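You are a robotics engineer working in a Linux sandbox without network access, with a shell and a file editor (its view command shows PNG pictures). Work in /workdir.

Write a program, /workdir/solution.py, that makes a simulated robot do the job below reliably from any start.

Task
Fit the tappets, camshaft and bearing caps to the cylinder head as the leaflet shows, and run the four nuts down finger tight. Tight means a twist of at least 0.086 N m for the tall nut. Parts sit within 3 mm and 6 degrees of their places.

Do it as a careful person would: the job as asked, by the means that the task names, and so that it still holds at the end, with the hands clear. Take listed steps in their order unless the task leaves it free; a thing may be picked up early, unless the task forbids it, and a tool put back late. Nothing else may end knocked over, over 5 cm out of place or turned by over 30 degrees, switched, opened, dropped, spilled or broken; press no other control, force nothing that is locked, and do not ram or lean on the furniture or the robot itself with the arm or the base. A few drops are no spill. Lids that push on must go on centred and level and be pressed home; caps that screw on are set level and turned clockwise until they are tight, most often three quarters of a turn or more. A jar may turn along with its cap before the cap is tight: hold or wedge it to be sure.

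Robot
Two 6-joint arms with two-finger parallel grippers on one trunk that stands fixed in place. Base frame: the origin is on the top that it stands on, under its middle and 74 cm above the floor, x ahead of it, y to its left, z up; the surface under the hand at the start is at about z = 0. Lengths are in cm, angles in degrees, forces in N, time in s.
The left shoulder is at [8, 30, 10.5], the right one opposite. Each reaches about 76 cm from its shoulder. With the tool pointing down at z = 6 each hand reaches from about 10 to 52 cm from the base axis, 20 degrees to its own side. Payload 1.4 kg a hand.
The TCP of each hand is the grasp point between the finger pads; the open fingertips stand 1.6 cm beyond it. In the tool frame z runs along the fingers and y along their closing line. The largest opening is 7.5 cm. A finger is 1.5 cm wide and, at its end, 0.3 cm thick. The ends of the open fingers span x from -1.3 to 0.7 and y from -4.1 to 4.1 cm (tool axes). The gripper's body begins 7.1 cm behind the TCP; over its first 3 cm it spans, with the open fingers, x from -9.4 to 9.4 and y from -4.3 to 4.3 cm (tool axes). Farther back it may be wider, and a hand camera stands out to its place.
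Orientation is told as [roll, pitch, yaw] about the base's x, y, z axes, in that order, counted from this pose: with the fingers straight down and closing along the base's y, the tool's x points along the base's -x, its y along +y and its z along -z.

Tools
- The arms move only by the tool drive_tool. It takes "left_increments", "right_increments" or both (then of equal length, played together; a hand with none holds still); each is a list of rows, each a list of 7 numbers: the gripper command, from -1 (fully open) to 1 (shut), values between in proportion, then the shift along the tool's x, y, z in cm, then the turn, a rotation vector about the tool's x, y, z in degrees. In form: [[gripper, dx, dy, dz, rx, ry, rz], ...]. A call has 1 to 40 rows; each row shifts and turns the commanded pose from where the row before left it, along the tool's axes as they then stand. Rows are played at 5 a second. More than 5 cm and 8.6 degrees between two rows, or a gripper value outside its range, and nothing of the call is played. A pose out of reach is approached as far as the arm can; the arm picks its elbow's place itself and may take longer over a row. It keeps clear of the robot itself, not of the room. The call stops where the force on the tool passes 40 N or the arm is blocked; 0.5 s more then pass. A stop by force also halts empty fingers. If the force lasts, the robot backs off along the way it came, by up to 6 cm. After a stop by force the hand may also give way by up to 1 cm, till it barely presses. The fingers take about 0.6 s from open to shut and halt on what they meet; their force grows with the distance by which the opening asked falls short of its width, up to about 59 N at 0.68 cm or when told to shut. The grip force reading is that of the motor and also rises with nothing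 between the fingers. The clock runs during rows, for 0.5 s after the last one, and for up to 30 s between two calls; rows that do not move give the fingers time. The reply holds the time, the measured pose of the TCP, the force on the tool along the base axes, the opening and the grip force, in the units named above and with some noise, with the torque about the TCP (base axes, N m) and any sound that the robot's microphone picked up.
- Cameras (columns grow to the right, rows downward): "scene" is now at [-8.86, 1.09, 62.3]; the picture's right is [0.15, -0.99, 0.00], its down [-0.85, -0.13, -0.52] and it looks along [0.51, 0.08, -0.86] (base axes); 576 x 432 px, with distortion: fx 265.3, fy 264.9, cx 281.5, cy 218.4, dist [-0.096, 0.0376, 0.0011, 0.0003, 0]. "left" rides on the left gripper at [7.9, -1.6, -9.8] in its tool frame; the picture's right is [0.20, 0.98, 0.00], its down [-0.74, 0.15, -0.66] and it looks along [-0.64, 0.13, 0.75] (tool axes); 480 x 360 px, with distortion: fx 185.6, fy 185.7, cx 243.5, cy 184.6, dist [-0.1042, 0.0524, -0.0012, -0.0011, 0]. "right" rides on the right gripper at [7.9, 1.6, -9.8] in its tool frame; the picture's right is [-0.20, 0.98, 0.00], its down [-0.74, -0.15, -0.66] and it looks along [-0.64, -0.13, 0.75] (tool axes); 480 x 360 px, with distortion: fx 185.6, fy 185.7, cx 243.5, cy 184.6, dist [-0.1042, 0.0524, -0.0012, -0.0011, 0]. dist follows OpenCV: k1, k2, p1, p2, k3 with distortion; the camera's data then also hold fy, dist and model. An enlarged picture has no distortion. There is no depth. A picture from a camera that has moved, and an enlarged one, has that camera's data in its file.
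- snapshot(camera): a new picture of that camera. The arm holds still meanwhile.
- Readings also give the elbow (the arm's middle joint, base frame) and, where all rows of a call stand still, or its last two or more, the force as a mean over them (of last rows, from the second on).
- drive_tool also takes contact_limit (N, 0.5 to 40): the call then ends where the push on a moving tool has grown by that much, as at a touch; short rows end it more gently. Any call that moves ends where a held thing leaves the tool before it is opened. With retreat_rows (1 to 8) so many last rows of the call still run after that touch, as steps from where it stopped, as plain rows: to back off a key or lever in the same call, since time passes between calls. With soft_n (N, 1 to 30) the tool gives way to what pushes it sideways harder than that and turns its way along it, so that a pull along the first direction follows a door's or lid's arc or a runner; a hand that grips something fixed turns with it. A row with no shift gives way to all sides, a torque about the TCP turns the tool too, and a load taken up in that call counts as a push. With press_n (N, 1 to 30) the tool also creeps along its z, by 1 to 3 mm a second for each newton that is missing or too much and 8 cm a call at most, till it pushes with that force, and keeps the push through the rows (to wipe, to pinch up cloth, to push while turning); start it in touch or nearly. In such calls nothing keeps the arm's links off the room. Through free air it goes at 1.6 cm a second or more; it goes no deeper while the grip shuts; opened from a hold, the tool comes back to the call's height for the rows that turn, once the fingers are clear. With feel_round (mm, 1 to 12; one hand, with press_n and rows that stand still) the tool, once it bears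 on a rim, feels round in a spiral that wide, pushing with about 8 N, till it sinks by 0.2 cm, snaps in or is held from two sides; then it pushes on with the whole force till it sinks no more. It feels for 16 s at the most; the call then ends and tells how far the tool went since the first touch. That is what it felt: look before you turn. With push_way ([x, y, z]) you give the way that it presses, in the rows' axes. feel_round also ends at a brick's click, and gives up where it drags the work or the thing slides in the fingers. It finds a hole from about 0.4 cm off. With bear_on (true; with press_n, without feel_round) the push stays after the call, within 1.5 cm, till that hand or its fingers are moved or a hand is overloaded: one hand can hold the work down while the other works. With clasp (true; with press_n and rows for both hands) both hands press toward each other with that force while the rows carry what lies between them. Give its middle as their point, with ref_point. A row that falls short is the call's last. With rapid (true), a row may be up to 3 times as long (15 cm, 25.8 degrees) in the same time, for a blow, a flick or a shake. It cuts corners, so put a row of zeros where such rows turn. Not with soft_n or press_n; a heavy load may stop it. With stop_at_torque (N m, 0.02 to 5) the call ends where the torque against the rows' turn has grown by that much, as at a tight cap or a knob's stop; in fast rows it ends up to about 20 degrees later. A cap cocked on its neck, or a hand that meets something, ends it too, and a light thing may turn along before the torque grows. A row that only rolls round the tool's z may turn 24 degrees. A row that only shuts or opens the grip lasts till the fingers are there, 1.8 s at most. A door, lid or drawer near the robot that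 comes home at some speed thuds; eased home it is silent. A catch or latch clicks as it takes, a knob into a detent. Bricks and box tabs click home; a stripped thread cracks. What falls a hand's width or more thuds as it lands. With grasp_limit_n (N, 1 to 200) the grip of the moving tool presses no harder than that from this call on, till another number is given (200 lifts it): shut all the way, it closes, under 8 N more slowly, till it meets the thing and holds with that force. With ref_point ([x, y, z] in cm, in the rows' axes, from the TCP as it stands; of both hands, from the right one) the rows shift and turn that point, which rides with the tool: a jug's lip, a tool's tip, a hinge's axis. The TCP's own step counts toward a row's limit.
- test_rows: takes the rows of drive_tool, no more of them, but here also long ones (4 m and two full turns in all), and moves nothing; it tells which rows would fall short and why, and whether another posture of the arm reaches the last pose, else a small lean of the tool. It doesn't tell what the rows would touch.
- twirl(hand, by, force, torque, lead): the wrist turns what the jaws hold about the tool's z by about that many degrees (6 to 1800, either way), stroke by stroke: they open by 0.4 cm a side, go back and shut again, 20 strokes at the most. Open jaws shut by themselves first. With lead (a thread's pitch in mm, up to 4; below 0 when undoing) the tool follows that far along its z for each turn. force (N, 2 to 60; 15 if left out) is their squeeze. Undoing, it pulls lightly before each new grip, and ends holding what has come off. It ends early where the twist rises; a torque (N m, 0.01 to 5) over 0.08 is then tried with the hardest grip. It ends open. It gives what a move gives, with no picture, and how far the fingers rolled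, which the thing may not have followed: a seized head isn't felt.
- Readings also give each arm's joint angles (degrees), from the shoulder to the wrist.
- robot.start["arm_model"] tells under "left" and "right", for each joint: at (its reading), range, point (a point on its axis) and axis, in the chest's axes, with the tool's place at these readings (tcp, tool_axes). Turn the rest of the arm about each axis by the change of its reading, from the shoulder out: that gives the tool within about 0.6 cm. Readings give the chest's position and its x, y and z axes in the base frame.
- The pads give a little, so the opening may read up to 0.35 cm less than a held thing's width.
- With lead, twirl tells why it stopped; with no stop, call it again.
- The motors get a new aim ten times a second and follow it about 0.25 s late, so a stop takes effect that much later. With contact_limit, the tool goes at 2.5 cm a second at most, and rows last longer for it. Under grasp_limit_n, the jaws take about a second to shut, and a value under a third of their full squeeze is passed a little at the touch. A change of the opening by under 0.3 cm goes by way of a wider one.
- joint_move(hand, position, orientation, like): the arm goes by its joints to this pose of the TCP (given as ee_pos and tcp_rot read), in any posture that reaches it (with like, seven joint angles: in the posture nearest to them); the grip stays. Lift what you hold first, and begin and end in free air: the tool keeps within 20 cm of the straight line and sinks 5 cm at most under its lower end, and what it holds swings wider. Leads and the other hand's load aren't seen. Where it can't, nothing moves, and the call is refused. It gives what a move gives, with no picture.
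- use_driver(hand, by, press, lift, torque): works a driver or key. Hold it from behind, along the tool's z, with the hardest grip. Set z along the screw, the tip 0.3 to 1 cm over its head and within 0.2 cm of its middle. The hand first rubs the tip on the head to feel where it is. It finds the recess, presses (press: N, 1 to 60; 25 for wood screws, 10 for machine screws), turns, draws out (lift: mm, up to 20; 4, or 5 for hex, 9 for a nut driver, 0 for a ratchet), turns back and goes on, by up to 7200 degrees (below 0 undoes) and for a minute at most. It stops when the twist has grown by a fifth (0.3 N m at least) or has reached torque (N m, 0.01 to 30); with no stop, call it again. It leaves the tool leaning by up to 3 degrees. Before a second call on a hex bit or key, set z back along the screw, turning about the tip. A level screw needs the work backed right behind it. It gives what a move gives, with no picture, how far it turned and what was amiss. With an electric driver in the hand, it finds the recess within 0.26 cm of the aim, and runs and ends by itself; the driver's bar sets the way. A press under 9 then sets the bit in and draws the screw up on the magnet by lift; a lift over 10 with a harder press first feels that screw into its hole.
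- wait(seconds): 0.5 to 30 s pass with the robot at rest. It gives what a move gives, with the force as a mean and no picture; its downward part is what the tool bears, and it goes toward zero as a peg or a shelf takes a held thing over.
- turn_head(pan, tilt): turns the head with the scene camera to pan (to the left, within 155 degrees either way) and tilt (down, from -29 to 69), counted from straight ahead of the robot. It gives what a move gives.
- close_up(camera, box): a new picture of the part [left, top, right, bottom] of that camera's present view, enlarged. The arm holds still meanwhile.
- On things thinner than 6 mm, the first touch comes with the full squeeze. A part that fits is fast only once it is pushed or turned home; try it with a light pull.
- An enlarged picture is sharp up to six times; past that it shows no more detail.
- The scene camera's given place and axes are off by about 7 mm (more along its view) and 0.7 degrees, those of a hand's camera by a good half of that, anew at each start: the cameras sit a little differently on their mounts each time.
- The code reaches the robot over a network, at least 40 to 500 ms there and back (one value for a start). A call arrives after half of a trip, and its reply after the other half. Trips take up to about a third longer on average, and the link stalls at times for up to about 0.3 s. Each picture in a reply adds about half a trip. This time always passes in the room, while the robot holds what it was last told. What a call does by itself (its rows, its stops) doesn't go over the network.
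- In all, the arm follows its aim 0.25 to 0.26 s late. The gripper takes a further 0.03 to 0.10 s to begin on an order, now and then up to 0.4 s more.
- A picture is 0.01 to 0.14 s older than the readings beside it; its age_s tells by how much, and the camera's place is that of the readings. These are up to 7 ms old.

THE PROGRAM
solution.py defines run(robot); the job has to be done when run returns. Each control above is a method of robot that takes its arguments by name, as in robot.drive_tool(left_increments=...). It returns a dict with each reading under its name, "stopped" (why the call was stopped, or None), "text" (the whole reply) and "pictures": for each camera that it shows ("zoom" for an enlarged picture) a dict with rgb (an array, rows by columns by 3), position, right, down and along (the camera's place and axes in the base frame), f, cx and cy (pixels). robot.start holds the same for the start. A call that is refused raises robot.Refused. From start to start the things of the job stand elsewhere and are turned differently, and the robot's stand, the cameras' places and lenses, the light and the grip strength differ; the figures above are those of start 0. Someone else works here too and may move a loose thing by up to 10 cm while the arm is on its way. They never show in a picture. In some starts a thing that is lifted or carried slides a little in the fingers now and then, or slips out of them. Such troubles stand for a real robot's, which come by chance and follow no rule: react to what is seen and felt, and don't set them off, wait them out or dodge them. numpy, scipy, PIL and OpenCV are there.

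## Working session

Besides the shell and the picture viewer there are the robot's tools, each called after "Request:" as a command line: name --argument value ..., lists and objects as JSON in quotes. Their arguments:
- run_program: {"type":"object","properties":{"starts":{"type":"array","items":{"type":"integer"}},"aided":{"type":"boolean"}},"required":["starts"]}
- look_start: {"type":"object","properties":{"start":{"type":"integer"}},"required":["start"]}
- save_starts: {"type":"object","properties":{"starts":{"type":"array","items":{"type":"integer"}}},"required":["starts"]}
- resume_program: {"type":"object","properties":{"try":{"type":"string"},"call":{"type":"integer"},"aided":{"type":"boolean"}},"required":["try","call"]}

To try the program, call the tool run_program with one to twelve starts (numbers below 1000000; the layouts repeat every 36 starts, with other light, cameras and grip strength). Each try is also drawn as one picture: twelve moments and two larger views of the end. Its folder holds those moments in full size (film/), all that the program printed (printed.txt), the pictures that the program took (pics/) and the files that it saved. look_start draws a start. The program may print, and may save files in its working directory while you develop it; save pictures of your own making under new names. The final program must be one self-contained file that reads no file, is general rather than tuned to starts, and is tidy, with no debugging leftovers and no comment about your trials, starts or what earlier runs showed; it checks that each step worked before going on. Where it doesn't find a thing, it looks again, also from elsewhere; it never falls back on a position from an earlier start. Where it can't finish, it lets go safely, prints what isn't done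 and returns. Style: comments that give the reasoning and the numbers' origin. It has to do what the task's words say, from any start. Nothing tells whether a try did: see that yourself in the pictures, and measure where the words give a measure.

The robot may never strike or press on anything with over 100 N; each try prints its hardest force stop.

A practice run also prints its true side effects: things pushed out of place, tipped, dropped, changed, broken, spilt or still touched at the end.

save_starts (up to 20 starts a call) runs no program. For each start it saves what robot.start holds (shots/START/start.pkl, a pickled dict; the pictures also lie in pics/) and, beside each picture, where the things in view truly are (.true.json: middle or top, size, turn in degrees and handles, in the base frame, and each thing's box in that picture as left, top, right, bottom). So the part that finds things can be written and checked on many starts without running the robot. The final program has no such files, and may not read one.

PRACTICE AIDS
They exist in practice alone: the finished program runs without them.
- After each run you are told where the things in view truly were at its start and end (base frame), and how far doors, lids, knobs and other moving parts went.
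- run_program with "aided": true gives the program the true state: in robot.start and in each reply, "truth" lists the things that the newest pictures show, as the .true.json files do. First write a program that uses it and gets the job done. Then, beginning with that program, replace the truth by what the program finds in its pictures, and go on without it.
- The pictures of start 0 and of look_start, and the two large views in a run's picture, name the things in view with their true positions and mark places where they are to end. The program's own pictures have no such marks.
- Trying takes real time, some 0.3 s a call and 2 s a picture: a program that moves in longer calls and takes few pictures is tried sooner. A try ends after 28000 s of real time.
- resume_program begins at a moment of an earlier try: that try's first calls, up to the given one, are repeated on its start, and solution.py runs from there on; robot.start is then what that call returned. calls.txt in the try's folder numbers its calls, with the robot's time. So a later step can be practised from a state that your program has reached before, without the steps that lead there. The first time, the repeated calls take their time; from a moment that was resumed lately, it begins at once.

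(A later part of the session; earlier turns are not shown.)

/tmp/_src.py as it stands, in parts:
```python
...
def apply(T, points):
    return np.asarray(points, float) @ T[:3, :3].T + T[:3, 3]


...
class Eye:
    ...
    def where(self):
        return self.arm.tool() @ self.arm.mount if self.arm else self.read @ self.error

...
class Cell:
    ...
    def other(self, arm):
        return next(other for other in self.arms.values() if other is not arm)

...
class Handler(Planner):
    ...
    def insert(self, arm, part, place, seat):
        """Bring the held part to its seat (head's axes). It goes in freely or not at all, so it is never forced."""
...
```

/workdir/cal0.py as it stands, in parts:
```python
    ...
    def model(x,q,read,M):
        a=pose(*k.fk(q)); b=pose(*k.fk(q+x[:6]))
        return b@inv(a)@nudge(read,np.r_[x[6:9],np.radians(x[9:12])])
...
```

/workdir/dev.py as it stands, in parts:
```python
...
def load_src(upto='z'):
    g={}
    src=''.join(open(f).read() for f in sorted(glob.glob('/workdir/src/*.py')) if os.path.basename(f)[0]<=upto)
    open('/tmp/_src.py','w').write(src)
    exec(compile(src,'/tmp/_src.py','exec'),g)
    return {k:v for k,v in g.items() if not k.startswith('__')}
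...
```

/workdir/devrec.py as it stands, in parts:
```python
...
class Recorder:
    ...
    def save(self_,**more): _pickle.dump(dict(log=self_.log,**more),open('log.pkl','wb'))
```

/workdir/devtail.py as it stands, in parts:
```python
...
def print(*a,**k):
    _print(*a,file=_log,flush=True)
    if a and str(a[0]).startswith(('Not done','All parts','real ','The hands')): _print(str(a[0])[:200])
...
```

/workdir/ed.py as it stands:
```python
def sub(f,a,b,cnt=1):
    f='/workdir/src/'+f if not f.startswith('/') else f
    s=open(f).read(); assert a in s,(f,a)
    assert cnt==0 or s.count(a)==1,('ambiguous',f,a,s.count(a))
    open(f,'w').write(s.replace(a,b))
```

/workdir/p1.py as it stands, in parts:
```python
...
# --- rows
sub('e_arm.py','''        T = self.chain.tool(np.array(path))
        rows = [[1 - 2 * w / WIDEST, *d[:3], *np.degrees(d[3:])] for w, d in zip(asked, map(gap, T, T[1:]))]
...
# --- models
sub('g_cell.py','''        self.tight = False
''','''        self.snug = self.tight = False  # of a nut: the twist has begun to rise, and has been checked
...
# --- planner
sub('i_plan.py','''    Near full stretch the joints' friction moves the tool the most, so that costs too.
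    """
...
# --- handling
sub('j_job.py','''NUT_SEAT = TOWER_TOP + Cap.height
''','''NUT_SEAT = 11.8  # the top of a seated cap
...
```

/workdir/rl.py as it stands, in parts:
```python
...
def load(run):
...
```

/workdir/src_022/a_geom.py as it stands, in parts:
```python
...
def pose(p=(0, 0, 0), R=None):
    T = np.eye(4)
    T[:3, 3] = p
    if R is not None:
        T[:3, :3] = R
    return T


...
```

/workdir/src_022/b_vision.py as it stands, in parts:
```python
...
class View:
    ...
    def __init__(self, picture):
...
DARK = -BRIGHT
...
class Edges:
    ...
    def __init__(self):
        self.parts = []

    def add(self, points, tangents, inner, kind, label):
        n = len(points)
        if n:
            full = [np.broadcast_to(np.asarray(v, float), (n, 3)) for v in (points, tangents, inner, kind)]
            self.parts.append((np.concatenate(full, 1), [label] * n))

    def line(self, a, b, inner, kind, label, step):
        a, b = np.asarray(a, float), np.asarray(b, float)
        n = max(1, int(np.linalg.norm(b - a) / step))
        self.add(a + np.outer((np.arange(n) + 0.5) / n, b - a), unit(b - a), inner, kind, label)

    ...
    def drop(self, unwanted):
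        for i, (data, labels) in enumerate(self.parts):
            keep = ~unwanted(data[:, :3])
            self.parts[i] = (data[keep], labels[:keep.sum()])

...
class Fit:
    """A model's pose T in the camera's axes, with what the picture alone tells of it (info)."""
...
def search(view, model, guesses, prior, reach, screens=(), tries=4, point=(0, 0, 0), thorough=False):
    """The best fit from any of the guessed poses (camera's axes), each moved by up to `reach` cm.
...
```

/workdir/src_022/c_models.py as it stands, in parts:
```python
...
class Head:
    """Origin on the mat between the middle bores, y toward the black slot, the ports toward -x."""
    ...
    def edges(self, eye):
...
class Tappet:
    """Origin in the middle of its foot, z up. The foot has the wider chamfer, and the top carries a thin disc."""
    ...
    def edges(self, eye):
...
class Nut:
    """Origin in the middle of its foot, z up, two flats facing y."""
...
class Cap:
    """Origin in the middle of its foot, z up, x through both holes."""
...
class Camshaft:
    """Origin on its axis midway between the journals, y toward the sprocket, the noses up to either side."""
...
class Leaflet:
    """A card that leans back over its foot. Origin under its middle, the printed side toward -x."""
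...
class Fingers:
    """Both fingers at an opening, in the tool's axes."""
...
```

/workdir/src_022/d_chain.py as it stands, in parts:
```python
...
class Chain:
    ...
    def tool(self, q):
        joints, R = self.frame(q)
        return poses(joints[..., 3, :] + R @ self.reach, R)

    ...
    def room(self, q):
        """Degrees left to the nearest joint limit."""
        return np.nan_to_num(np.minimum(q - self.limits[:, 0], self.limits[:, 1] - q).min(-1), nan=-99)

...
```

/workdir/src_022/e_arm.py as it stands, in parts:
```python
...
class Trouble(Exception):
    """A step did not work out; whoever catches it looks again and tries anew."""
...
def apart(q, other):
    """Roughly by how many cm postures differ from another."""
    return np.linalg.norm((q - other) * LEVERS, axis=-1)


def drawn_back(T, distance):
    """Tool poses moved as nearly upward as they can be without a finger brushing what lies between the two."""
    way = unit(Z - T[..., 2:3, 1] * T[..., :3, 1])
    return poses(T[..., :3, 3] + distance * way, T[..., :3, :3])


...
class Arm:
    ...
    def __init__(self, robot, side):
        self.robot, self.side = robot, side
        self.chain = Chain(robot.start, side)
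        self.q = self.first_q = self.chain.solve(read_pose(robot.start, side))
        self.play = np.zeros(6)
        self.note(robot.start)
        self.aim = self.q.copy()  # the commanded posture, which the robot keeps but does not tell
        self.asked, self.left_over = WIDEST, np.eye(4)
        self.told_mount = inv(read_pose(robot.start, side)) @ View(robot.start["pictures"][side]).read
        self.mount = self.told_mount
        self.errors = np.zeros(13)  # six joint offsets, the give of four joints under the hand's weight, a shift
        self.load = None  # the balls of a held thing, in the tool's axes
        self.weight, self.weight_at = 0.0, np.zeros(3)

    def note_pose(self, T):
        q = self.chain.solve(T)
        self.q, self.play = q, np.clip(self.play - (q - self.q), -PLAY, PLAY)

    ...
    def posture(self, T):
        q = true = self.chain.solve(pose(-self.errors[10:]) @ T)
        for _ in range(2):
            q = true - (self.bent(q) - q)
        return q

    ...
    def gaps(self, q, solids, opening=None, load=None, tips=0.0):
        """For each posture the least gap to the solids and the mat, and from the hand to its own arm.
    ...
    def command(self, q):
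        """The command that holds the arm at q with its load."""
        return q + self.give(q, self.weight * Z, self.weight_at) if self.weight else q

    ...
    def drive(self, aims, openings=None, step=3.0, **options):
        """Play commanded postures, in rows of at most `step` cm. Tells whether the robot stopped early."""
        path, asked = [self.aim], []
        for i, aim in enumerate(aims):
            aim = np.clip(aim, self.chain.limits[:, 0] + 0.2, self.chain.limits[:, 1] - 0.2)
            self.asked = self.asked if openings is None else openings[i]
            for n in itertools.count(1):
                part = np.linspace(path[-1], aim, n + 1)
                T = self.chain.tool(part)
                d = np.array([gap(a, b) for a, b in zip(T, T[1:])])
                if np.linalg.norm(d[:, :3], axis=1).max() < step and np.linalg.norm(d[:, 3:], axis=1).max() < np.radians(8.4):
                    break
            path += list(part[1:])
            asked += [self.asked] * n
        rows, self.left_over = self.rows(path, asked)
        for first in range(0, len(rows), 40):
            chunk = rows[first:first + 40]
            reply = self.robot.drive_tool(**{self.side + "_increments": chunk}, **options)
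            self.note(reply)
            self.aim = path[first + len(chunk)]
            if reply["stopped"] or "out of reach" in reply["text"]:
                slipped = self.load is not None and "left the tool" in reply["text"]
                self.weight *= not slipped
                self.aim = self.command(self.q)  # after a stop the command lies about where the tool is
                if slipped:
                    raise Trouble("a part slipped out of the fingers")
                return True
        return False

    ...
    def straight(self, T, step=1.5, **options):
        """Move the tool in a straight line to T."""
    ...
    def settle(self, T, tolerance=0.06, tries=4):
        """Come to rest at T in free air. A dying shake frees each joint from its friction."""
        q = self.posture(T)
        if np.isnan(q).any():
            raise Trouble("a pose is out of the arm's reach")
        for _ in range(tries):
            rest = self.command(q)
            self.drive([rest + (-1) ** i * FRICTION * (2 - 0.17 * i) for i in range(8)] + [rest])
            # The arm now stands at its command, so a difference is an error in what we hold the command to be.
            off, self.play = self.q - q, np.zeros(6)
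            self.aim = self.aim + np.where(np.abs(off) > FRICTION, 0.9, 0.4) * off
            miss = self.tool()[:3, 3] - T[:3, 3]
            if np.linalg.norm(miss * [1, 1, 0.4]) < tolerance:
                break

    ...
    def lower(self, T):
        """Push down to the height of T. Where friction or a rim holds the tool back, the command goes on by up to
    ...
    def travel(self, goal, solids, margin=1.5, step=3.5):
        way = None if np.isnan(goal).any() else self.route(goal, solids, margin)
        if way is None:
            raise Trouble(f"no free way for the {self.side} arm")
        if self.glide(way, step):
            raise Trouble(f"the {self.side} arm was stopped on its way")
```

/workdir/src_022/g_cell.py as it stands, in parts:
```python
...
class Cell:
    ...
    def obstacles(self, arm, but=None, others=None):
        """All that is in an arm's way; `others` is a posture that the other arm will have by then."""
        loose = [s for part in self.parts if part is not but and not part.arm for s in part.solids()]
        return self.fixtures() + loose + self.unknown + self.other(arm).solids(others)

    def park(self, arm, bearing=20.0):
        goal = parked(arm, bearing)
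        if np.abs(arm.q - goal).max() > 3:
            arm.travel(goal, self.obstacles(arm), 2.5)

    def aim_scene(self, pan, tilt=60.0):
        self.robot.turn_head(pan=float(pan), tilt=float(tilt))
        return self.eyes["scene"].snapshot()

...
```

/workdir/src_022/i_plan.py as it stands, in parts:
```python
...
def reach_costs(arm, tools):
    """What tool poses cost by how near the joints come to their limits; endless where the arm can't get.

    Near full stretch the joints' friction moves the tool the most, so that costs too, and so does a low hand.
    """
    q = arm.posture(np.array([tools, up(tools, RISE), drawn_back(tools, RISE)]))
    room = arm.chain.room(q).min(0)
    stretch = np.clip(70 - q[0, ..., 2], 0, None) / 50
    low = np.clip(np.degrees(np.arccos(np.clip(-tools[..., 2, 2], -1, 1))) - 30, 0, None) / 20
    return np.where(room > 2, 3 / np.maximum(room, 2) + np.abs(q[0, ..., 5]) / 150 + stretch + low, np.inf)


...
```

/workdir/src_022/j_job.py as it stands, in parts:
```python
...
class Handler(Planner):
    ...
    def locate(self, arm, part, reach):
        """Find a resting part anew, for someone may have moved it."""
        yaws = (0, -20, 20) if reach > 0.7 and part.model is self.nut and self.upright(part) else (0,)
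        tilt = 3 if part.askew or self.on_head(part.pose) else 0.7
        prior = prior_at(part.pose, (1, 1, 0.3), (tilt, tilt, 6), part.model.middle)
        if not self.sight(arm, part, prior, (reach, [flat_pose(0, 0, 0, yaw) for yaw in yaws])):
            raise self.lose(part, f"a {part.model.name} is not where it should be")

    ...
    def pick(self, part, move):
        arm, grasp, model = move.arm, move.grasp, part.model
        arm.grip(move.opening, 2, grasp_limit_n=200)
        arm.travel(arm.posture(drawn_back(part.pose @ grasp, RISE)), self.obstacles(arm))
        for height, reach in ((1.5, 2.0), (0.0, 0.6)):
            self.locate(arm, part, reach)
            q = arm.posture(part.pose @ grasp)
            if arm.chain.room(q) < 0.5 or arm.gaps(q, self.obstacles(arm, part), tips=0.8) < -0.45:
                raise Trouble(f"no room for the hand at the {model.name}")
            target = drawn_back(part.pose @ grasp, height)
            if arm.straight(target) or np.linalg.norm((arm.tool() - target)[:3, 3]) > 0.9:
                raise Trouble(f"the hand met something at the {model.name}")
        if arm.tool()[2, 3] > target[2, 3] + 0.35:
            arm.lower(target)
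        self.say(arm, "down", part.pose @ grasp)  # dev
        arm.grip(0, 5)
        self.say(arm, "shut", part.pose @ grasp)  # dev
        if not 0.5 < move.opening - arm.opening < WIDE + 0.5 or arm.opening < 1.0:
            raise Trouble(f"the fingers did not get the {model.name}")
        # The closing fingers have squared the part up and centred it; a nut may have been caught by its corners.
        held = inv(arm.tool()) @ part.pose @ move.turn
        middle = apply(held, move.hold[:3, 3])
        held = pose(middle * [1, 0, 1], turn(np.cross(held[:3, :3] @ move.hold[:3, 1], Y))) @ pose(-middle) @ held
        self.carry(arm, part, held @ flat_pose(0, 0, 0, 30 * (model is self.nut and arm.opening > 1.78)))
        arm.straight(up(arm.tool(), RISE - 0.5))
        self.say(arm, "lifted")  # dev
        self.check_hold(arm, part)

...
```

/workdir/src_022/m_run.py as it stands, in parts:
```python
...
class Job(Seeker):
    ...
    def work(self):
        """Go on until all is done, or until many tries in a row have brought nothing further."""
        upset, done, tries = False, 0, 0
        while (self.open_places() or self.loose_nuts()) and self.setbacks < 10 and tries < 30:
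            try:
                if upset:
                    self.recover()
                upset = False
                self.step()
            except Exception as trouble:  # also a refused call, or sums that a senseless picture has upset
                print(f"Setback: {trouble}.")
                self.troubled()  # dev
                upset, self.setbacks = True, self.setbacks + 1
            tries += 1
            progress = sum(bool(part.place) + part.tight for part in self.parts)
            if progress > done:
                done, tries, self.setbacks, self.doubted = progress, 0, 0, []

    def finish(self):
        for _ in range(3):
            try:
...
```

```bash
cd /workdir && python3 - <<'EOF'
from ed import sub
sub('j_job.py','''        for height, reach in ((1.5, 2.0), (0.0, 0.6)):
            self.locate(arm, part, reach)
            q = arm.posture(part.pose @ grasp)
            if arm.chain.room(q) < 0.5 or arm.gaps(q, self.obstacles(arm, part), tips=0.8) < -0.45:
                raise Trouble(f"no room for the hand at the {model.name}")
            target = drawn_back(part.pose @ grasp, height)
            if arm.straight(target) or np.linalg.norm((arm.tool() - target)[:3, 3]) > 0.9:
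                raise Trouble(f"the hand met something at the {model.name}")
        if arm.tool()[2, 3] > target[2, 3] + 0.35:
            arm.lower(target)
''','''        arm.snags.append(arm.posture(part.pose @ grasp))
        miss = np.zeros(3)
        for height, reach in ((1.5, 2.0), (0.0, 0.6)):
            self.locate(arm, part, reach)
            q = arm.posture(part.pose @ grasp)
            if arm.chain.room(q) < 0.5 or arm.gaps(q, self.obstacles(arm, part), tips=0.8) < -0.45:
                raise Trouble(f"no room for the hand at the {model.name}")
            target = drawn_back(part.pose @ grasp, height)
            # What the first step missed by sideways, beyond friction's usual 1.5 mm, the second would miss by again.
            stopped = arm.straight(pose(-miss * [1, 1, 0] * (1 - 0.15 / max(np.hypot(*miss[:2]), 0.15))) @ target)
            miss = (arm.tool() - target)[:3, 3]
            self.say(arm, "stage", target)  # dev
            if stopped or np.linalg.norm(miss) > (1.2 if height else 0.9):
                raise Trouble(f"the hand does not get to the {model.name}")
        if miss[2] > 0.35:
            arm.lower(target)
''')
sub('j_job.py','''        self.say(arm, "down", part.pose @ grasp)  # dev
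''','')
sub('j_job.py','''        # The closing fingers have squared''','''        arm.snags.pop()
        # The closing fingers have squared''')
sub('e_arm.py','''        self.weight, self.weight_at = 0.0, np.zeros(3)

''','''        self.weight, self.weight_at = 0.0, np.zeros(3)
        self.adrift = False  # a stop has made the command uncertain
        self.snags = []  # postures in which a grasp has lately failed

''')
sub('e_arm.py','''                self.aim = self.command(self.q)  # after a stop the command lies about where the tool is
''','''                self.aim, self.adrift = self.command(self.q), True  # after a stop it lies about where the tool is
''')
sub('e_arm.py','''            off, self.play = self.q - q, np.zeros(6)
''','''            off, self.play, self.adrift = self.q - q, np.zeros(6), False
''')
sub('g_cell.py','''            arm.travel(goal, self.obstacles(arm), 2.5)

''','''            arm.travel(goal, self.obstacles(arm), 2.5)
        if arm.adrift:
            arm.settle(arm.tool(goal), 0.15, 3)

''')
sub('i_plan.py','''    return np.where(room > 2, 3 / np.maximum(room, 2) + np.abs(q[0, ..., 5]) / 150 + stretch + low, np.inf)''',
'''    snags = sum(1.5 * np.exp(-(apart(q[0], snag) / 10) ** 2) for snag in arm.snags)
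    return np.where(room > 2, 3 / np.maximum(room, 2) + np.abs(q[0, ..., 5]) / 150 + stretch + low + snags, np.inf)''')
sub('m_run.py','''                done, tries, self.setbacks, self.doubted = progress, 0, 0, []
''','''                done, tries, self.setbacks, self.doubted = progress, 0, 0, []
                for arm in self.arms.values():
                    arm.snags = []
''')
EOF
cat src/a_geom.py src/d_chain.py
```

```text
import copy
import itertools
import re

import cv2
import numpy as np
from scipy.ndimage import grey_dilation
from scipy.optimize import linear_sum_assignment
from scipy.spatial import ConvexHull
from scipy.spatial.transform import Rotation

X, Y, Z = np.eye(3)


# ---------------------------------------------------------------- poses (4 x 4, cm)

def unit(v):
    v = np.asarray(v, float)
    return v / np.maximum(np.linalg.norm(v, axis=-1, keepdims=True), 1e-12)


def turn(vector):
    """Rotation matrix of a rotation vector in radians."""
    return cv2.Rodrigues(np.asarray(vector, float))[0]


def turn_of(R):
    return Rotation.from_matrix(R).as_rotvec()


def about(axis, degrees):
    return turn(unit(axis) * np.radians(degrees))


def pose(p=(0, 0, 0), R=None):
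    T = np.eye(4)
    T[:3, 3] = p
    if R is not None:
        T[:3, :3] = R
    return T


def flat_pose(x, y, z, yaw):
    return pose((x, y, z), about(Z, yaw))


def up(T, height):
    return pose(height * Z) @ T


def inv(T):
    return pose(-T[:3, :3].T @ T[:3, 3], T[:3, :3].T)


def apply(T, points):
    return np.asarray(points, float) @ T[:3, :3].T + T[:3, 3]


def nudge(T, d):
    """T shifted by d[:3] and turned by d[3:], both in its own axes."""
    return T @ pose(d[:3], turn(d[3:]))


def gap(A, B):
    """The nudge that takes A to B."""
    D = inv(A) @ B
    return np.r_[D[:3, 3], turn_of(D[:3, :3])]


def angle_between(a, b):
    return float(np.degrees(np.arccos(np.clip(unit(a) @ unit(b), -1, 1))))


def yaw_of(v):
    return float(np.degrees(np.arctan2(v[1], v[0])))


def wrap(angle, period=360.0):
    return (angle + period / 2) % period - period / 2


def prior_of(shift, degrees):
    """Information matrix of a pose known to so many cm and degrees (each one number or three)."""
    sd = np.r_[np.ones(3) * shift, np.ones(3) * np.radians(degrees)]
    return np.diag(1 / sd ** 2)


def adjoint(T):
    """Takes a nudge in the axes of T to the same nudge in the axes that T is given in."""
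    A = np.zeros((6, 6))
    A[:3, :3] = A[3:, 3:] = T[:3, :3]
    A[:3, 3:] = np.cross(T[:3, 3], T[:3, :3].T).T
    return A


def prior_at(T, shift, degrees, point=(0, 0, 0)):
    """A prior for nudges of T, told for one of the model's points and in the axes that T is given in."""
    A = adjoint(pose(-T[:3, :3] @ point, T[:3, :3]))
    return A.T @ prior_of(shift, degrees) @ A


# ---------------------------------------------------------------- convex solids

class Solid:
    """A convex body as the planes that bound it; it hides edges and stands in the hand's way."""

    def __init__(self, corners, planes=None):
        self.corners = np.asarray(corners, float)
        if planes is None:
            planes = np.unique(np.round(ConvexHull(self.corners).equations, 4), axis=0)
        self.planes = planes
        self.middle = self.corners.mean(0)
        self.radius = np.linalg.norm(self.corners - self.middle, axis=1).max()

    def moved(self, T):
        normals = self.planes[:, :3] @ T[:3, :3].T
        return Solid(apply(T, self.corners), np.c_[normals, self.planes[:, 3] - normals @ T[:3, 3]])

    def distance(self, points):
        """Lower bound of the distance of points, below 0 inside."""
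        return (points @ self.planes[:, :3].T + self.planes[:, 3]).max(-1)

    def hides(self, eye, points, grow=0.0):
        """Which of the points lie behind the solid, seen from the eye."""
        rate = (points - eye) @ self.planes[:, :3].T
        room = grow - (self.planes[:, :3] @ eye + self.planes[:, 3])
        t = room / np.where(np.abs(rate) < 1e-9, 1e-9, rate)
        enter = np.where(rate < -1e-9, t, -np.inf).max(1)
        leave = np.where(rate >= -1e-9, t, np.inf).min(1)
        return (enter < leave) & (enter < 1) & (leave > 0)


def box(xs, ys, zs):
    return Solid(list(itertools.product(xs, ys, zs)))


def ring_points(centre, radius, n, axis=Z, phase=0.0):
    u = X if abs(axis[0]) < 0.5 else Y
    a = phase + np.arange(n) * 2 * np.pi / n
    return np.asarray(centre, float) + radius * (np.outer(np.cos(a), u) + np.outer(np.sin(a), np.cross(axis, u)))


def drum(a, b, radius, n=16):
    axis = unit(np.subtract(b, a))
    return Solid(np.r_[ring_points(a, radius, n, axis), ring_points(b, radius, n, axis)])


def moved(solids, T):
    return [s.moved(T) for s in solids]


def corners_of(solids):
    return np.concatenate([s.corners for s in solids])


def in_sight(eye, points, solids, grow=0.0):
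    seen = np.ones(len(points), bool)
    for solid in solids:
        seen[seen] = ~solid.hides(eye, points[seen], grow)
    return seen


# ---------------------------------------------------------------- kinematics

REAL_JOINTS = [0, 1, 3, 4, 5, 6]  # the third of the seven readings has no axis


def spin(axis, degrees):
    """Rotation matrices about axis 0, 1 or 2 for an array of angles."""
    a = np.radians(degrees)
    R = np.zeros(np.shape(a) + (3, 3))
    i, j = (axis + 1) % 3, (axis + 2) % 3
    R[..., axis, axis] = 1
    R[..., i, i] = R[..., j, j] = np.cos(a)
    R[..., j, i] = np.sin(a)
    R[..., i, j] = -np.sin(a)
    return R


def poses(p, R):
    T = np.zeros(np.broadcast_shapes(p.shape[:-1], R.shape[:-2]) + (4, 4))
    T[..., :3, :3], T[..., :3, 3], T[..., 3, 3] = R, p, 1
    return T


class Chain:
    """One arm: a turntable, three hinges in one upright plane, a sideways hinge and a roll.

    The lengths come from the robot's own arm model. All methods take arrays of postures or poses.
    One arm's readings count some joints the other way round; here both count alike.
    """

    def __init__(self, start, side):
        model = start["arm_model"][side]
        at, points, axes, limits = (np.array(model[key], float)[REAL_JOINTS]
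                                    for key in ("at", "point", "axis", "range"))
        points += start["chest position"]
        tool_axes = np.array(model["tool_axes"], float)
        sense = np.sign([axes[0, 2], 1, 1, 1, axes[4] @ tool_axes[0], axes[5] @ tool_axes[2]])
        middle = np.array([0, 0, 0, 0, 90, 0])
        at = middle + sense * (at - middle)
        self.limits = np.sort(middle + sense * (limits.T - middle), axis=0).T
        self.base = np.r_[points[0, :2], 0]
        shoulder, elbow, wrist, side_hinge = (points[1:5] - self.base) @ spin(2, at[0])
        self.shoulder = shoulder * [1, 0, 1]
        self.upper, self.fore = np.linalg.norm(elbow - shoulder), np.linalg.norm(wrist - elbow)
        self.bend = at[1] + at[2] - yaw_of((wrist - elbow)[[2, 0]])
        self.neck = (side_hinge - wrist) @ spin(1, at[1:4].sum())[:, 2]
        self.reach = np.zeros(3)
        bare = self.tool(at)
        self.reach = (np.add(model["tcp"], start["chest position"]) - bare[:3, 3]) @ bare[:3, :3]

    def frame(self, q):
        """Shoulder, elbow, wrist hinge and wrist centre, and the tool's axes."""
        q = np.asarray(q, float)
        table = spin(2, q[..., 0])
        upper = q[..., 1]
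        neck = upper + q[..., 2] + q[..., 3]
        joints = [self.base + table @ self.shoulder]
        for length, tilt in ((self.upper, upper), (self.fore, upper + q[..., 2] - self.bend), (self.neck, neck)):
            joints.append(joints[-1] + length * (table @ spin(1, tilt))[..., 2])
        R = table @ spin(1, neck - 180) @ TOOL_DOWN @ spin(0, q[..., 4] - 90) @ spin(2, q[..., 5])
        return np.stack(joints, -2), R

    def tool(self, q):
        joints, R = self.frame(q)
        return poses(joints[..., 3, :] + R @ self.reach, R)

    def solve(self, T):
        """The elbow-up posture for tool poses; not a number where the arm is too short."""
        R = T[..., :3, :3]
        centre = T[..., :3, 3] - R @ self.reach - self.base
        table = np.degrees(np.arctan2(centre[..., 1], centre[..., 0]))
        R = spin(2, -table) @ R
        neck = np.degrees(np.arctan2(R[..., 0, 2], R[..., 2, 2])) % 360
        R = TOOL_DOWN @ spin(1, 180 - neck) @ R
        sideways = 90 + np.degrees(np.arctan2(-R[..., 1, 2], R[..., 2, 2]))
        roll = np.degrees(np.arctan2(-R[..., 0, 1], R[..., 0, 0]))
        out = np.hypot(centre[..., 0], centre[..., 1]) - self.shoulder[0] - self.neck * np.sin(np.radians(neck))
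        up = centre[..., 2] - self.shoulder[2] - self.neck * np.cos(np.radians(neck))
        with np.errstate(invalid="ignore"):
            knee = np.arccos((out ** 2 + up ** 2 - self.upper ** 2 - self.fore ** 2) / (2 * self.upper * self.fore))
        upper = np.degrees(np.arctan2(out, up)
                           - np.arctan2(self.fore * np.sin(knee), self.upper + self.fore * np.cos(knee)))
        elbow = np.degrees(knee) + self.bend
        return np.stack([table, upper, elbow, neck - upper - elbow, sideways, roll], -1)

    def room(self, q):
        """Degrees left to the nearest joint limit."""
        return np.nan_to_num(np.minimum(q - self.limits[:, 0], self.limits[:, 1] - q).min(-1), nan=-99)

    def jacobian(self, q):
        """Shift (cm) and turn (rad) of the tool in base axes for a radian of each joint, 6 x 6."""
        joints, R = self.frame(q)
        hinge = spin(2, q[0])[:, 1]
        axes = np.array([Z, hinge, hinge, hinge, (R @ spin(2, -q[5]))[:, 0], R[:, 2]])
        points = np.array([self.base, *joints, joints[3]])
        return np.r_[np.cross(axes, joints[3] + R @ self.reach - points).T, axes.T]


def read_pose(reply, side):
    R = Rotation.from_euler("xyz", reply[side + "_tcp_rot"], degrees=True).as_matrix() @ TOOL_DOWN
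    return pose(reply[side + "_ee_pos"], R)
```

```bash
cd /workdir && cat src/b_vision.py; sed -n 75,130p src/f_eyes.py
```

```text
# ---------------------------------------------------------------- pictures and edge fitting

class View:
    """An undistorted picture. `read` is the camera's pose as the robot tells it."""

    def __init__(self, picture):
        self.rgb = np.asarray(picture["rgb"], np.float32)
        self.f, self.c = float(picture["f"]), np.array([picture["cx"], picture["cy"]], float)
        self.c -= 0.5  # cx and cy count from the corner of the first pixel
        if "dist" in picture:
            lens = np.array([[self.f, 0, self.c[0]], [0, picture["fy"], self.c[1]], [0, 0, 1]])
            ideal = np.array([[self.f, 0, self.c[0]], [0, self.f, self.c[1]], [0, 0, 1]])
            self.rgb = cv2.undistort(self.rgb, lens, np.asarray(picture["dist"], float), None, ideal)
        axes = np.array([picture["right"], picture["down"], picture["along"]], float).T
        self.read = pose(picture["position"], Rotation.from_matrix(axes).as_matrix())
        self.size = np.array(self.rgb.shape[1::-1])
        self._soft = {}

    def soft(self, sigma):
        if sigma not in self._soft:
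            self._soft[sigma] = cv2.GaussianBlur(self.rgb, (0, 0), sigma)
        return self._soft[sigma]

    def pixel(self, points):
        """Pixels of points in the camera's axes."""
        return self.c + self.f * points[..., :2] / np.maximum(points[..., 2:], 1e-3)

    def ray(self, pixels):
        pixels = np.asarray(pixels, float)
        return np.concatenate([(pixels - self.c) / self.f, np.ones(pixels.shape[:-1] + (1,))], -1)

    def inside(self, pixels, border=0):
        return ((pixels >= border) & (pixels <= self.size - 1 - border)).all(-1)

    def colours(self, pixels, sigma=0.7):
        flat = pixels.reshape(-1, pixels.shape[-2], 2).astype(np.float32)
        got = cv2.remap(self.soft(sigma), flat, None, cv2.INTER_LINEAR, borderMode=cv2.BORDER_REPLICATE)
        return got.reshape(pixels.shape[:-1] + (3,))


# What is expected across an edge, as weights on the relative change of red, green and blue toward
# its inner side. Relative changes are the same under any brightness and colour cast.
ANY = np.zeros(3)
BRIGHT = np.ones(3) / 3
DARK = -BRIGHT
RED = np.array([0.6, -0.6, 0.0])
BRASS = np.array([0.7, 0.0, -0.7])
NOT_GREEN = np.array([1.0, -1.6, 0.6])


class Edges:
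    """Sample points on the edges of a model: place, direction, inner side, expected change, label."""

    def __init__(self):
        self.parts = []

    def add(self, points, tangents, inner, kind, label):
        n = len(points)
        if n:
            full = [np.broadcast_to(np.asarray(v, float), (n, 3)) for v in (points, tangents, inner, kind)]
            self.parts.append((np.concatenate(full, 1), [label] * n))

    def line(self, a, b, inner, kind, label, step):
        a, b = np.asarray(a, float), np.asarray(b, float)
        n = max(1, int(np.linalg.norm(b - a) / step))
        self.add(a + np.outer((np.arange(n) + 0.5) / n, b - a), unit(b - a), inner, kind, label)

    def circle(self, centre, radius, kind, label, n, axis=Z, keep=None):
        """`keep` picks samples by their outward direction."""
        out = ring_points((0, 0, 0), 1.0, n, axis, 0.1)
        if keep is not None:
            out = out[keep(out)]
        self.add(np.asarray(centre) + radius * out, np.cross(axis, out), -out, kind, label)

    def flanks(self, a, b, radius, eye, kind, label, step):
        """The two outlines of a cylinder from a to b."""
        a, b = np.asarray(a, float), np.asarray(b, float)
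        axis = unit(b - a)
        toward = (eye - a) - axis * ((eye - a) @ axis)
        cos = min(radius / max(np.linalg.norm(toward), 1e-6), 1.0)
        for side in (-1, 1):
            out = cos * unit(toward) + side * np.sqrt(1 - cos ** 2) * np.cross(axis, unit(toward))
            self.line(a + radius * out, b + radius * out, -out, kind, label, step)

    def prism(self, outline, z0, z1, eye, outer, crease, label, step, trim=0.08):
        """An upright prism over a counter-clockwise outline: `outer` on its contour, `crease` inside it."""
        corners = np.c_[np.asarray(outline, float), np.zeros(len(outline))]
        along = unit(np.roll(corners, -1, 0) - corners)
        out = np.cross(along, Z)
        seen = ((eye - corners) * out).sum(1) > 0
        for i, a in enumerate(corners):
            a0, b0 = a + trim * along[i], corners[(i + 1) % len(corners)] - trim * along[i]
            for z, face_seen, inward in ((z1, eye[2] > z1, -Z), (z0, eye[2] < z0, Z)):
                if face_seen != seen[i]:
                    self.line(a0 + z * Z, b0 + z * Z, -out[i] if face_seen else inward, outer, label, step)
                elif face_seen and crease is not None:
                    self.line(a0 + z * Z, b0 + z * Z, -out[i], crease, label + " crease", step)
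            if seen[i] != seen[i - 1] and z1 - z0 > 4 * trim:
                self.line(a + (z0 + trim) * Z, a + (z1 - trim) * Z, along[i] if seen[i] else -along[i - 1],
                          outer, label, step)

    def drop(self, unwanted):
        for i, (data, labels) in enumerate(self.parts):
            keep = ~unwanted(data[:, :3])
            self.parts[i] = (data[keep], labels[:keep.sum()])

    def include(self, other, T):
        for data, labels in other.parts:
            p, t, s = apply(T, data[:, :3]), data[:, 3:6] @ T[:3, :3].T, data[:, 6:9] @ T[:3, :3].T
            self.parts.append((np.c_[p, t, s, data[:, 9:]], labels))

    def arrays(self):
        data = np.concatenate([p[0] for p in self.parts])
        return data[:, :3], data[:, 3:6], data[:, 6:9], data[:, 9:], np.concatenate([p[1] for p in self.parts])


class Sampled:
    """The edge samples of a model that a view shows, for the model at T in the camera's axes."""

    def __init__(self, view, model, T, screens):
        eye = inv(T)[:3, 3]
        points, tangents, inner, kinds, labels = model.edges(eye).arrays()
        q = apply(T, points)
        keep = (q[:, 2] > 2) & view.inside(view.pixel(q), 3)
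        # A sample lies on its own body, so that body is shrunk a little; other things are grown.
        for solid in model.solids:
            keep[keep] = ~solid.hides(eye, points[keep], -0.06)
        for solid in screens:
            keep[keep] = ~solid.hides(np.zeros(3), q[keep], 0.1)
        self.points, self.kinds, self.labels, q = points[keep], kinds[keep], labels[keep], q[keep]
        self.pixels = view.pixel(q)
        self.along = unit(view.pixel(q + 0.01 * tangents[keep] @ T[:3, :3].T) - self.pixels)
        across = self.along[:, ::-1] * [1, -1]
        inward = view.pixel(q + 0.01 * inner[keep] @ T[:3, :3].T) - self.pixels
        self.normals = across * np.where((across * inward).sum(1) < 0, -1, 1)[:, None]
        # How far each sample moves across its edge, in pixels, for a nudge of the model.
        g = view.f / q[:, 2:] * np.c_[self.normals, -(self.normals * q[:, :2]).sum(1) / q[:, 2]] @ T[:3, :3]
        self.jacobian = np.c_[g, np.cross(self.points, g)]


def strength(change, kinds):
    """0 to 1: how well relative colour changes match what is expected; 4 % a pixel counts half."""
    signed = np.maximum((change * kinds).sum(-1), 0)
    s = np.where(np.abs(kinds).sum(-1) > 0, signed, np.sqrt((change ** 2).mean(-1)))
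    return s / (s + 0.04)


def find_edges(view, s, reach):
    """For each sample the offset across its edge (px) of the likeliest edge within reach, and its strength."""
    step = max(0.5, reach / 10)
    sigma = 0.7 if step < 0.8 else 1.2 if step < 1.6 else 2.0
    offsets = np.arange(-np.ceil(reach / step) - 4, np.ceil(reach / step) + 5) * step
    grid = s.pixels[:, None] + offsets[None, :, None] * s.normals[:, None]
    colour = sum(view.colours(grid + k * s.along[:, None], sigma) for k in (-1.2, 0, 1.2)) / 3
    # Dividing by a wide mean, not by the pixel itself, keeps the edge from creeping to its dark side.
    level = cv2.blur(colour, (9, 1), borderType=cv2.BORDER_REPLICATE) + 20
    slope = np.gradient(colour, step, axis=1)
    match = strength(slope / level * (sigma / 0.7) ** 0.5, s.kinds[:, None])
    peak = np.zeros_like(match, bool)
    peak[:, 3:-3] = (match[:, 3:-3] >= match[:, 2:-4]) & (match[:, 3:-3] > match[:, 4:-2])
    merit = np.where(peak, match ** 2 * np.exp(-2 * (offsets / reach) ** 2), 0)
    rows, best = np.arange(len(merit)), merit.argmax(1).clip(3, len(offsets) - 4)
    found = np.where(merit[rows, best] > 0, match[rows, best], 0)
    # The place itself is the peak of the plain slope, taken along the colour change that was found.
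    plain = (slope * unit(slope[rows, best])[:, None]).sum(-1)
    for _ in range(2):
        best += np.stack([plain[rows, best + k] for k in (-1, 0, 1)]).argmax(0) - 1
    a, b, c = (plain[rows, best + k] for k in (-1, 0, 1))
    return offsets[best] + step * np.clip(0.5 * (a - c) / np.minimum(a - 2 * b + c, -1e-6), -0.5, 0.5), found


class Fit:
    """A model's pose T in the camera's axes, with what the picture alone tells of it (info)."""

    def __init__(self, T, info=None, labels=(), hits=()):
        self.T, self.info = T, np.zeros((6, 6)) if info is None else info
        self.labels, self.hits = np.asarray(labels, str), np.asarray(hits, float)
        self.count = len(self.hits)
        self.score = float(self.hits.mean()) if self.count else 0.0
        self.merit = self.score * self.count / (self.count + 8)  # a few samples may match by chance

    def share(self, word):  # dev
        mine = np.char.find(self.labels, word) >= 0  # dev
        return (float(self.hits[mine].mean()) if mine.any() else 0.0), int(mine.sum())  # dev


def best_of(fits):
    return max(fits, key=lambda fit: fit.merit)


def fit_edges(view, model, T, prior, reach=6.0, screens=(), expected=None):
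    """Pull the model onto the picture's edges, searching ever less widely.

    The prior holds it to `expected` (T if None); screens are solids in the camera's axes that hide it.
    """
    expected = T if expected is None else expected
    reaches = [2.5, 2.5]
    while reaches[0] < reach:
        reaches.insert(0, reaches[0] * 1.5)
    for width in reaches:
        s = Sampled(view, model, T, screens)
        if len(s.points) < 8:
            return Fit(T)
        offset, found = find_edges(view, s, width)
        scale, d, pull = 0.3 * width, np.zeros(6), gap(T, expected)
        for _ in range(5):
            near = 1 / (1 + ((offset - s.jacobian @ d) / scale) ** 2)
            # Neighbouring samples share their errors, so each counts as if it were 1 px off.
            w = found ** 2 * near ** 2 / max(1.0, scale) ** 2
            info = s.jacobian.T @ (w[:, None] * s.jacobian)
            d = np.linalg.solve(info + prior, s.jacobian.T @ (w * offset) + prior @ pull)
        T = nudge(T, d)
    hits = np.clip(found / 0.5, 0, 1) * np.exp(-0.5 * ((offset - s.jacobian @ d) / 1.0) ** 2)
    return Fit(T, info, s.labels, hits)


def best_shifts(view, model, T, reach, screens=(), count=1):
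    """The shifts in the picture (px), within reach, that lay the model's edges best on the picture's."""
    s = Sampled(view, model, T, screens)
    if len(s.points) < 8:
        return [(0.0, np.zeros(2))]
    pick = slice(None, None, 1 + len(s.points) // 300)
    step = 2 if reach < 30 else 3 if reach < 70 else int(reach / 20)
    image = view.soft(0.6 * step)
    level = view.soft(4.0) + 20
    gx, gy = np.gradient(image, axis=1) / level, np.gradient(image, axis=0) / level
    axis = np.arange(-int(reach // step), int(reach // step) + 1) * step
    shifts = np.stack(np.meshgrid(axis, axis), -1).reshape(-1, 2)
    at = np.rint(s.pixels[pick][:, None] + shifts).astype(int)
    ok = view.inside(at)
    u, v = np.clip(at, 0, view.size - 1).transpose(2, 0, 1)
    n = s.normals[pick][:, None, None]
    across = gx[v, u] * n[..., 0] + gy[v, u] * n[..., 1]
    lengthwise = gy[v, u] * n[..., 0] - gx[v, u] * n[..., 1]
    aligned = (across ** 2).sum(-1) / ((across ** 2 + lengthwise ** 2).sum(-1) + 1e-9)
    score = (strength(1.5 * across, s.kinds[pick][:, None]) * aligned ** 2 * ok).mean(0)
    best = []
    for _ in range(count):
        i = score.argmax()
        best.append((float(score[i]), shifts[i].astype(float)))
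        score[np.linalg.norm(shifts - shifts[i], axis=1) < 3 * step] = 0
    return best


def swung(view, T, shift, point=(0, 0, 0)):
    """T as it would be if the camera were turned so that the model's point moves by shift pixels."""
    q = apply(T, point)
    a, b = unit(q), unit(view.ray(view.pixel(q) + shift))
    return pose(R=turn(np.cross(a, b))) @ T


def search(view, model, guesses, prior, reach, screens=(), tries=4, point=(0, 0, 0), thorough=False):
    """The best fit from any of the guessed poses (camera's axes), each moved by up to `reach` cm.

    The prior may be a function of the guess.
    """
    starts = []
    for T in guesses:
        pixels = reach * view.f / np.linalg.norm(apply(T, point))
        for score, shift in best_shifts(view, model, T, pixels, screens, 2):
            starts.append((score, swung(view, T, shift, point), T))
    starts.sort(key=lambda start: -start[0])
    fits = []
    for _, T, guess in starts[:tries]:
        held = prior(guess) if callable(prior) else prior
        fits.append((fit_edges(view, model, T, held, 8.0, screens, guess), held, guess))
    fit, held, guess = max(fits, key=lambda entry: entry[0].merit)
    return polish(view, model, fit, held, screens, guess) if thorough else fit


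def polish(view, model, fit, prior, screens, expected):
    """Rims that lie close together can trap a fit: start it again a little nearer, farther and tilted."""
    for _ in range(2):
        middle, first = apply(fit.T, model.middle), fit
        front = middle - unit(middle)
        starts = [pose(share * middle) for share in (-0.025, 0.025)]
        starts += [pose(front, about(axis, 5)) @ pose(-front) for axis in (X, -X, Y, -Y)]
        fits = [fit_edges(view, model, start @ fit.T, prior, 3.0, screens, expected) for start in starts]
        fit = best_of([fit] + fits)
        if fit.merit < first.merit + 0.02:
            break
    return fit
        self.scale = np.r_[self.ARM, self.ARM, self.POLE, 3.0, 3.0, 5.0]
        self.x = np.zeros(len(self.scale))
        self.sightings = {name: [] for name in eyes}

    def add(self, view, fit, of_head=True):
        """A fit of the head or, in a hand's camera, of that hand's fingers."""
        slack = (0.02, 0.05) if not of_head else (0.05, 0.17) if view.eye.arm else (0.1, 0.1)
        weight = np.linalg.cholesky(loosened(fit.info, fit.T, *slack)).T
        self.sightings[view.eye.name].append((view.q if view.eye.arm else view.read, inv(fit.T), weight, of_head))

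    def unpack(self, x, name):
        """A camera's joint errors and mount, and the head's pose."""
        values = x * self.scale
        own, arm = values[self.spans[name]], self.eyes[name].arm
        mount = nudge(arm.told_mount if arm else np.eye(4), np.r_[own[-6:-3], np.radians(own[-3:])])
        if arm:  # the readings are right where the arm first stood, whatever the offsets are
            own[6:10] += self.GIVE
            own[10:13] += (arm.chain.tool(arm.first_q) - arm.chain.tool(arm.first_q + own[:6]))[:3, 3]
        return own[:-6], mount, self.first_head @ flat_pose(values[-3], values[-2], 0, values[-1])

    def misses(self, x, name):
        errors, mount, head = self.unpack(x, name)
        arm = self.eyes[name].arm
        at, seen, weight, of_head = (np.array(column) for column in zip(*self.sightings[name]))
        carrier = arm.tool(at, errors) if arm else at
        D = seen @ np.where(of_head[:, None, None], np.linalg.inv(carrier @ mount) @ head, inv(mount))
        return np.einsum("nij,nj->ni", weight, np.c_[D[:, :3, 3], turn_of(D[:, :3, :3])])

    def solve(self):
        n = len(self.x)
        for _ in range(5):
            A, b = np.eye(n), -self.x
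            for name in (name for name in self.eyes if self.sightings[name]):
                miss = self.misses(self.x, name)
                trust = 1 / (1 + (miss ** 2).sum(1) / 30)  # a sighting that disagrees with the rest counts less
                J = np.zeros(miss.shape + (n,))
                for i in np.r_[self.spans[name], n - 3:n]:
                    J[..., i] = (self.misses(self.x + 1e-4 * np.eye(n)[i], name) - miss) / 1e-4
                A += np.einsum("s,sij,sik->jk", trust, J, J)
                b = b - np.einsum("s,sij,si->j", trust, J, miss)
            self.x = self.x + np.linalg.solve(A, b)
        for name, eye in self.eyes.items():
            errors, mount, self.head = self.unpack(self.x, name)
            if eye.arm:
                eye.arm.errors, eye.arm.mount = errors, mount
            else:
                eye.error = mount
```

```bash
cd /workdir && cat > /tmp/edges_dump.py <<'EOF'
import sys; sys.path.insert(0,'/workdir')
from dev import *
G=load_src(); globals().update(G)
rng=np.random.default_rng(0); out=[]
for m in (Head(),Tappet('a',1.45),Tappet('b',1.2),Nut(),Cap(),Camshaft(),Leaflet(),Fingers(3.0)):
    for k in range(12): out.append(np.concatenate(m.edges(rng.normal(0,15,3)).arrays()[:4],1))
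out=np.concatenate(out)
if os.path.exists('/tmp/edges.npy'): print(np.abs(np.load('/tmp/edges.npy')-out).max())
else: np.save('/tmp/edges.npy',out)
EOF
rm -f /tmp/edges.npy; python3 /tmp/edges_dump.py; python3 - <<'EOF'
from ed import sub
import re
f='b_vision.py'
sub(f,'place, direction, inner side, expected change, label."""','place, direction, inner side and expected change."""')
sub(f,'''    def add(self, points, tangents, inner, kind, label):
        n = len(points)
        if n:
            full = [np.broadcast_to(np.asarray(v, float), (n, 3)) for v in (points, tangents, inner, kind)]
            self.parts.append((np.concatenate(full, 1), [label] * n))
''','''    def add(self, points, tangents, inner, kind):
        self.parts.append(np.hstack(np.broadcast_arrays(points, tangents, inner, kind)))
''')
sub(f,'''    def drop(self, unwanted):
        for i, (data, labels) in enumerate(self.parts):
            keep = ~unwanted(data[:, :3])
            self.parts[i] = (data[keep], labels[:keep.sum()])

    def include(self, other, T):
        for data, labels in other.parts:
            p, t, s = apply(T, data[:, :3]), data[:, 3:6] @ T[:3, :3].T, data[:, 6:9] @ T[:3, :3].T
            self.parts.append((np.c_[p, t, s, data[:, 9:]], labels))

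    def arrays(self):
        data = np.concatenate([p[0] for p in self.parts])
        return data[:, :3], data[:, 3:6], data[:, 6:9], data[:, 9:], np.concatenate([p[1] for p in self.parts])
''','''    def drop(self, unwanted):
        self.parts = [part[~unwanted(part[:, :3])] for part in self.parts]

    def arrays(self):
        return np.hsplit(np.concatenate(self.parts), 4)
''')
sub(f,'''label + " crease", ''','')
sub(f,'''                self.line(a + (z0 + trim) * Z, a + (z1 - trim) * Z, along[i] if seen[i] else -along[i - 1],
                          outer, label, step)''','''                self.line(a + (z0 + trim) * Z, a + (z1 - trim) * Z, along[i] if seen[i] else -along[i - 1], outer, step)''')
sub(f,', label','',0) if False else None
s=open('src/'+f).read()
s=s.replace('points, tangents, inner, kinds, labels =','points, tangents, inner, kinds =').replace('self.points, self.kinds, self.labels, q = points[keep], kinds[keep], labels[keep], q[keep]','self.points, self.kinds, q = points[keep], kinds[keep], q[keep]')
s=s.replace('''    def __init__(self, T, info=None, labels=(), hits=()):
        self.T, self.info = T, np.zeros((6, 6)) if info is None else info
        self.labels, self.hits = np.asarray(labels, str), np.asarray(hits, float)
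        self.count = len(self.hits)
        self.score = float(self.hits.mean()) if self.count else 0.0
''','''    def __init__(self, T, info=None, hits=()):
        self.T, self.info = T, np.zeros((6, 6)) if info is None else info
        self.count = len(hits)
        self.score = float(np.mean(hits)) if self.count else 0.0  # the share of its edges that the picture bears out
''').replace('Fit(T, info, s.labels, hits)','Fit(T, info, hits)')
s=re.sub(r'\n    def share\(self.*?mine.sum\(\)\)  # dev\n','',s,flags=re.S)
s=re.sub(r', label(?=[,)])','',s)
open('src/'+f,'w').write(s)
s=open('src/c_models.py').read()
out=[]
for l in s.split('\n'):
    if re.match(r'\s+(e\.|DARK, DARK)',l):
        m=re.search(r', f?"([^"]*)"',l)
        if m: l=l.replace(m[0],'')+'  # '+m[1].replace(' {y}','')
    out.append(l)
open('src/c_models.py','w').write('\n'.join(out))
EOF
python3 /tmp/edges_dump.py; grep -n "  e\.\|DARK, DARK" src/c_models.py | cut -c1-170; grep -n "label" src/*.py | grep -v connectedComp; sed -n '/^class Fit/,/^def fit_edges/p' src/b_vision.py
```

```text
0.0
31:        e.prism([(-6.03, -15), (5.9, -15), (5.9, 17.47), (-6.03, 17.47)], 0.11, 0.7, eye, RED, None, 0.63, 0.3)  # plate
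33:            e.line((x, -10.4, 5.04), (x, 13.2, 5.04), -x * X, ANY, 0.63)  # body
35:            e.line((-3.6, y, 5.04), (3.6, y, 5.04), -y * Y, ANY, 0.63)  # body
36:        e.prism([(-3.49, 12.11), (3.45, 12.11), (3.45, 13.89), (-3.49, 13.89)], DECK, DECK + 0.01, eye,
37:                DARK, DARK, 0.37, 0.15)  # slot
39:            e.circle((0, y, RIM), r, DARK, 32)  # bore
40:            e.circle((0, y, RIM), r + 0.545, ANY, 24)  # boss
44:                e.line(corner, top[i - 1], X, ANY, 0.37)  # tower
46:                e.line((*corner[:2], DECK + 0.3), corner, X, ANY, 0.47)  # tower
48:            e.flanks(foot + (TOWER_TOP + 0.2) * Z, foot + (STUD_TOP - 0.2) * Z, STUD_RADIUS, eye, ANY, 0.31)  # stud
49:            e.circle(foot + STUD_TOP * Z, 0.393, ANY, 12)  # stud top
145:        e.flanks(0.25 * Z, (self.top - 0.2) * Z, r, eye, ANY, 0.15)  # flank
151:            e.circle((z + inward * chamfer) * Z, r, ANY, 40, keep=facing)  # shoulder
153:                e.circle(z * Z, r - chamfer, ANY, 40)  # end
155:            e.circle(self.height * Z, r - 0.295, ANY, 36, keep=facing if r > 1.3 else None)  # disc
182:        e.prism(self.corners[:, :2], 0, self.height, eye, self.outline, ANY, 0.12)  # hex
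184:            e.circle(self.height * (eye[2] > 0) * Z, self.hole, ANY, 20)  # hole
218:        e.prism([(-a, -b), (a, -b), (a, b), (-a, b)], 0, self.height, eye, self.outline, ANY, 0.23)  # block
219:        e.drop(lambda p: (np.abs(p[:, 0]) < self.arch + 0.1) & (p[:, 2] < 0.1))
221:            e.circle((0, np.sign(eye[1]) * b, 0), self.arch, ANY, 36, Y, keep=lambda out: out[:, 2] > 0.1)  # arch
224:                e.line((x, 0.1 - b, 0), (x, b - 0.1, 0), X, ANY, 0.15)  # groove
227:                e.circle((x, 0, self.height * (eye[2] > 0)), self.hole, ANY, 20)  # hole
279:        e.flanks((self.tail + 0.2) * Y, self.wheel[0] * Y, self.shaft, eye, self.outline, 0.3)  # shaft
281:            e.flanks((y - 1) * Y, (y + 1) * Y, self.journal, eye, self.outline, 0.2)  # journal
283:            e.circle((side * self.half_journal - TOWER_Y) * Y, self.journal, ANY, 24, Y, facing)  # journal end
285:            e.circle((y + 0.045 * np.sign(y - eye[1])) * Y, self.collar, ANY, 30, Y, facing)  # collar
290:                e.add(points[seen] + end * Y, np.cross(Y, out[seen]), -out[seen], ANY)  # lobe end
293:                e.line(p - 0.45 * Y, p + 0.45 * Y, -out[i], self.outline, 0.149)  # lobe side
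318:        e.line((-d, -w, 0), (-d, w, 0), Z, BRIGHT, 1.0)  # foot
319:        e.line((self.ridge, -w, self.height), (self.ridge, w, self.height), -Z, BRIGHT, 1.0)  # ridge
321:            e.line((-d, s * w, 0), (self.ridge, s * w, self.height), -s * Y, BRIGHT, 0.7)  # side
345:                e.add(a + np.linspace(start, end, n)[:, None] * (b - a), unit(b - a), inner, DARK)  # finger
src/h_find.py:31:    points = ground[down & (labels > 0) & (stats[labels, cv2.CC_STAT_AREA] > 300)][:, :2]
src/h_find.py:70:    found = [Patch(view, labels == i, solids) for i in range(1, count) if stats[i, cv2.CC_STAT_AREA] > 5]
class Fit:
    """A model's pose T in the camera's axes, with what the picture alone tells of it (info)."""

    def __init__(self, T, info=None, hits=()):
        self.T, self.info = T, np.zeros((6, 6)) if info is None else info
        self.count = len(hits)
        self.score = float(np.mean(hits)) if self.count else 0.0  # the share of its edges that the picture bears out
        self.merit = self.score * self.count / (self.count + 8)  # a few samples may match by chance


def best_of(fits):
    return max(fits, key=lambda fit: fit.merit)


def fit_edges(view, model, T, prior, reach=6.0, screens=(), expected=None):
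```

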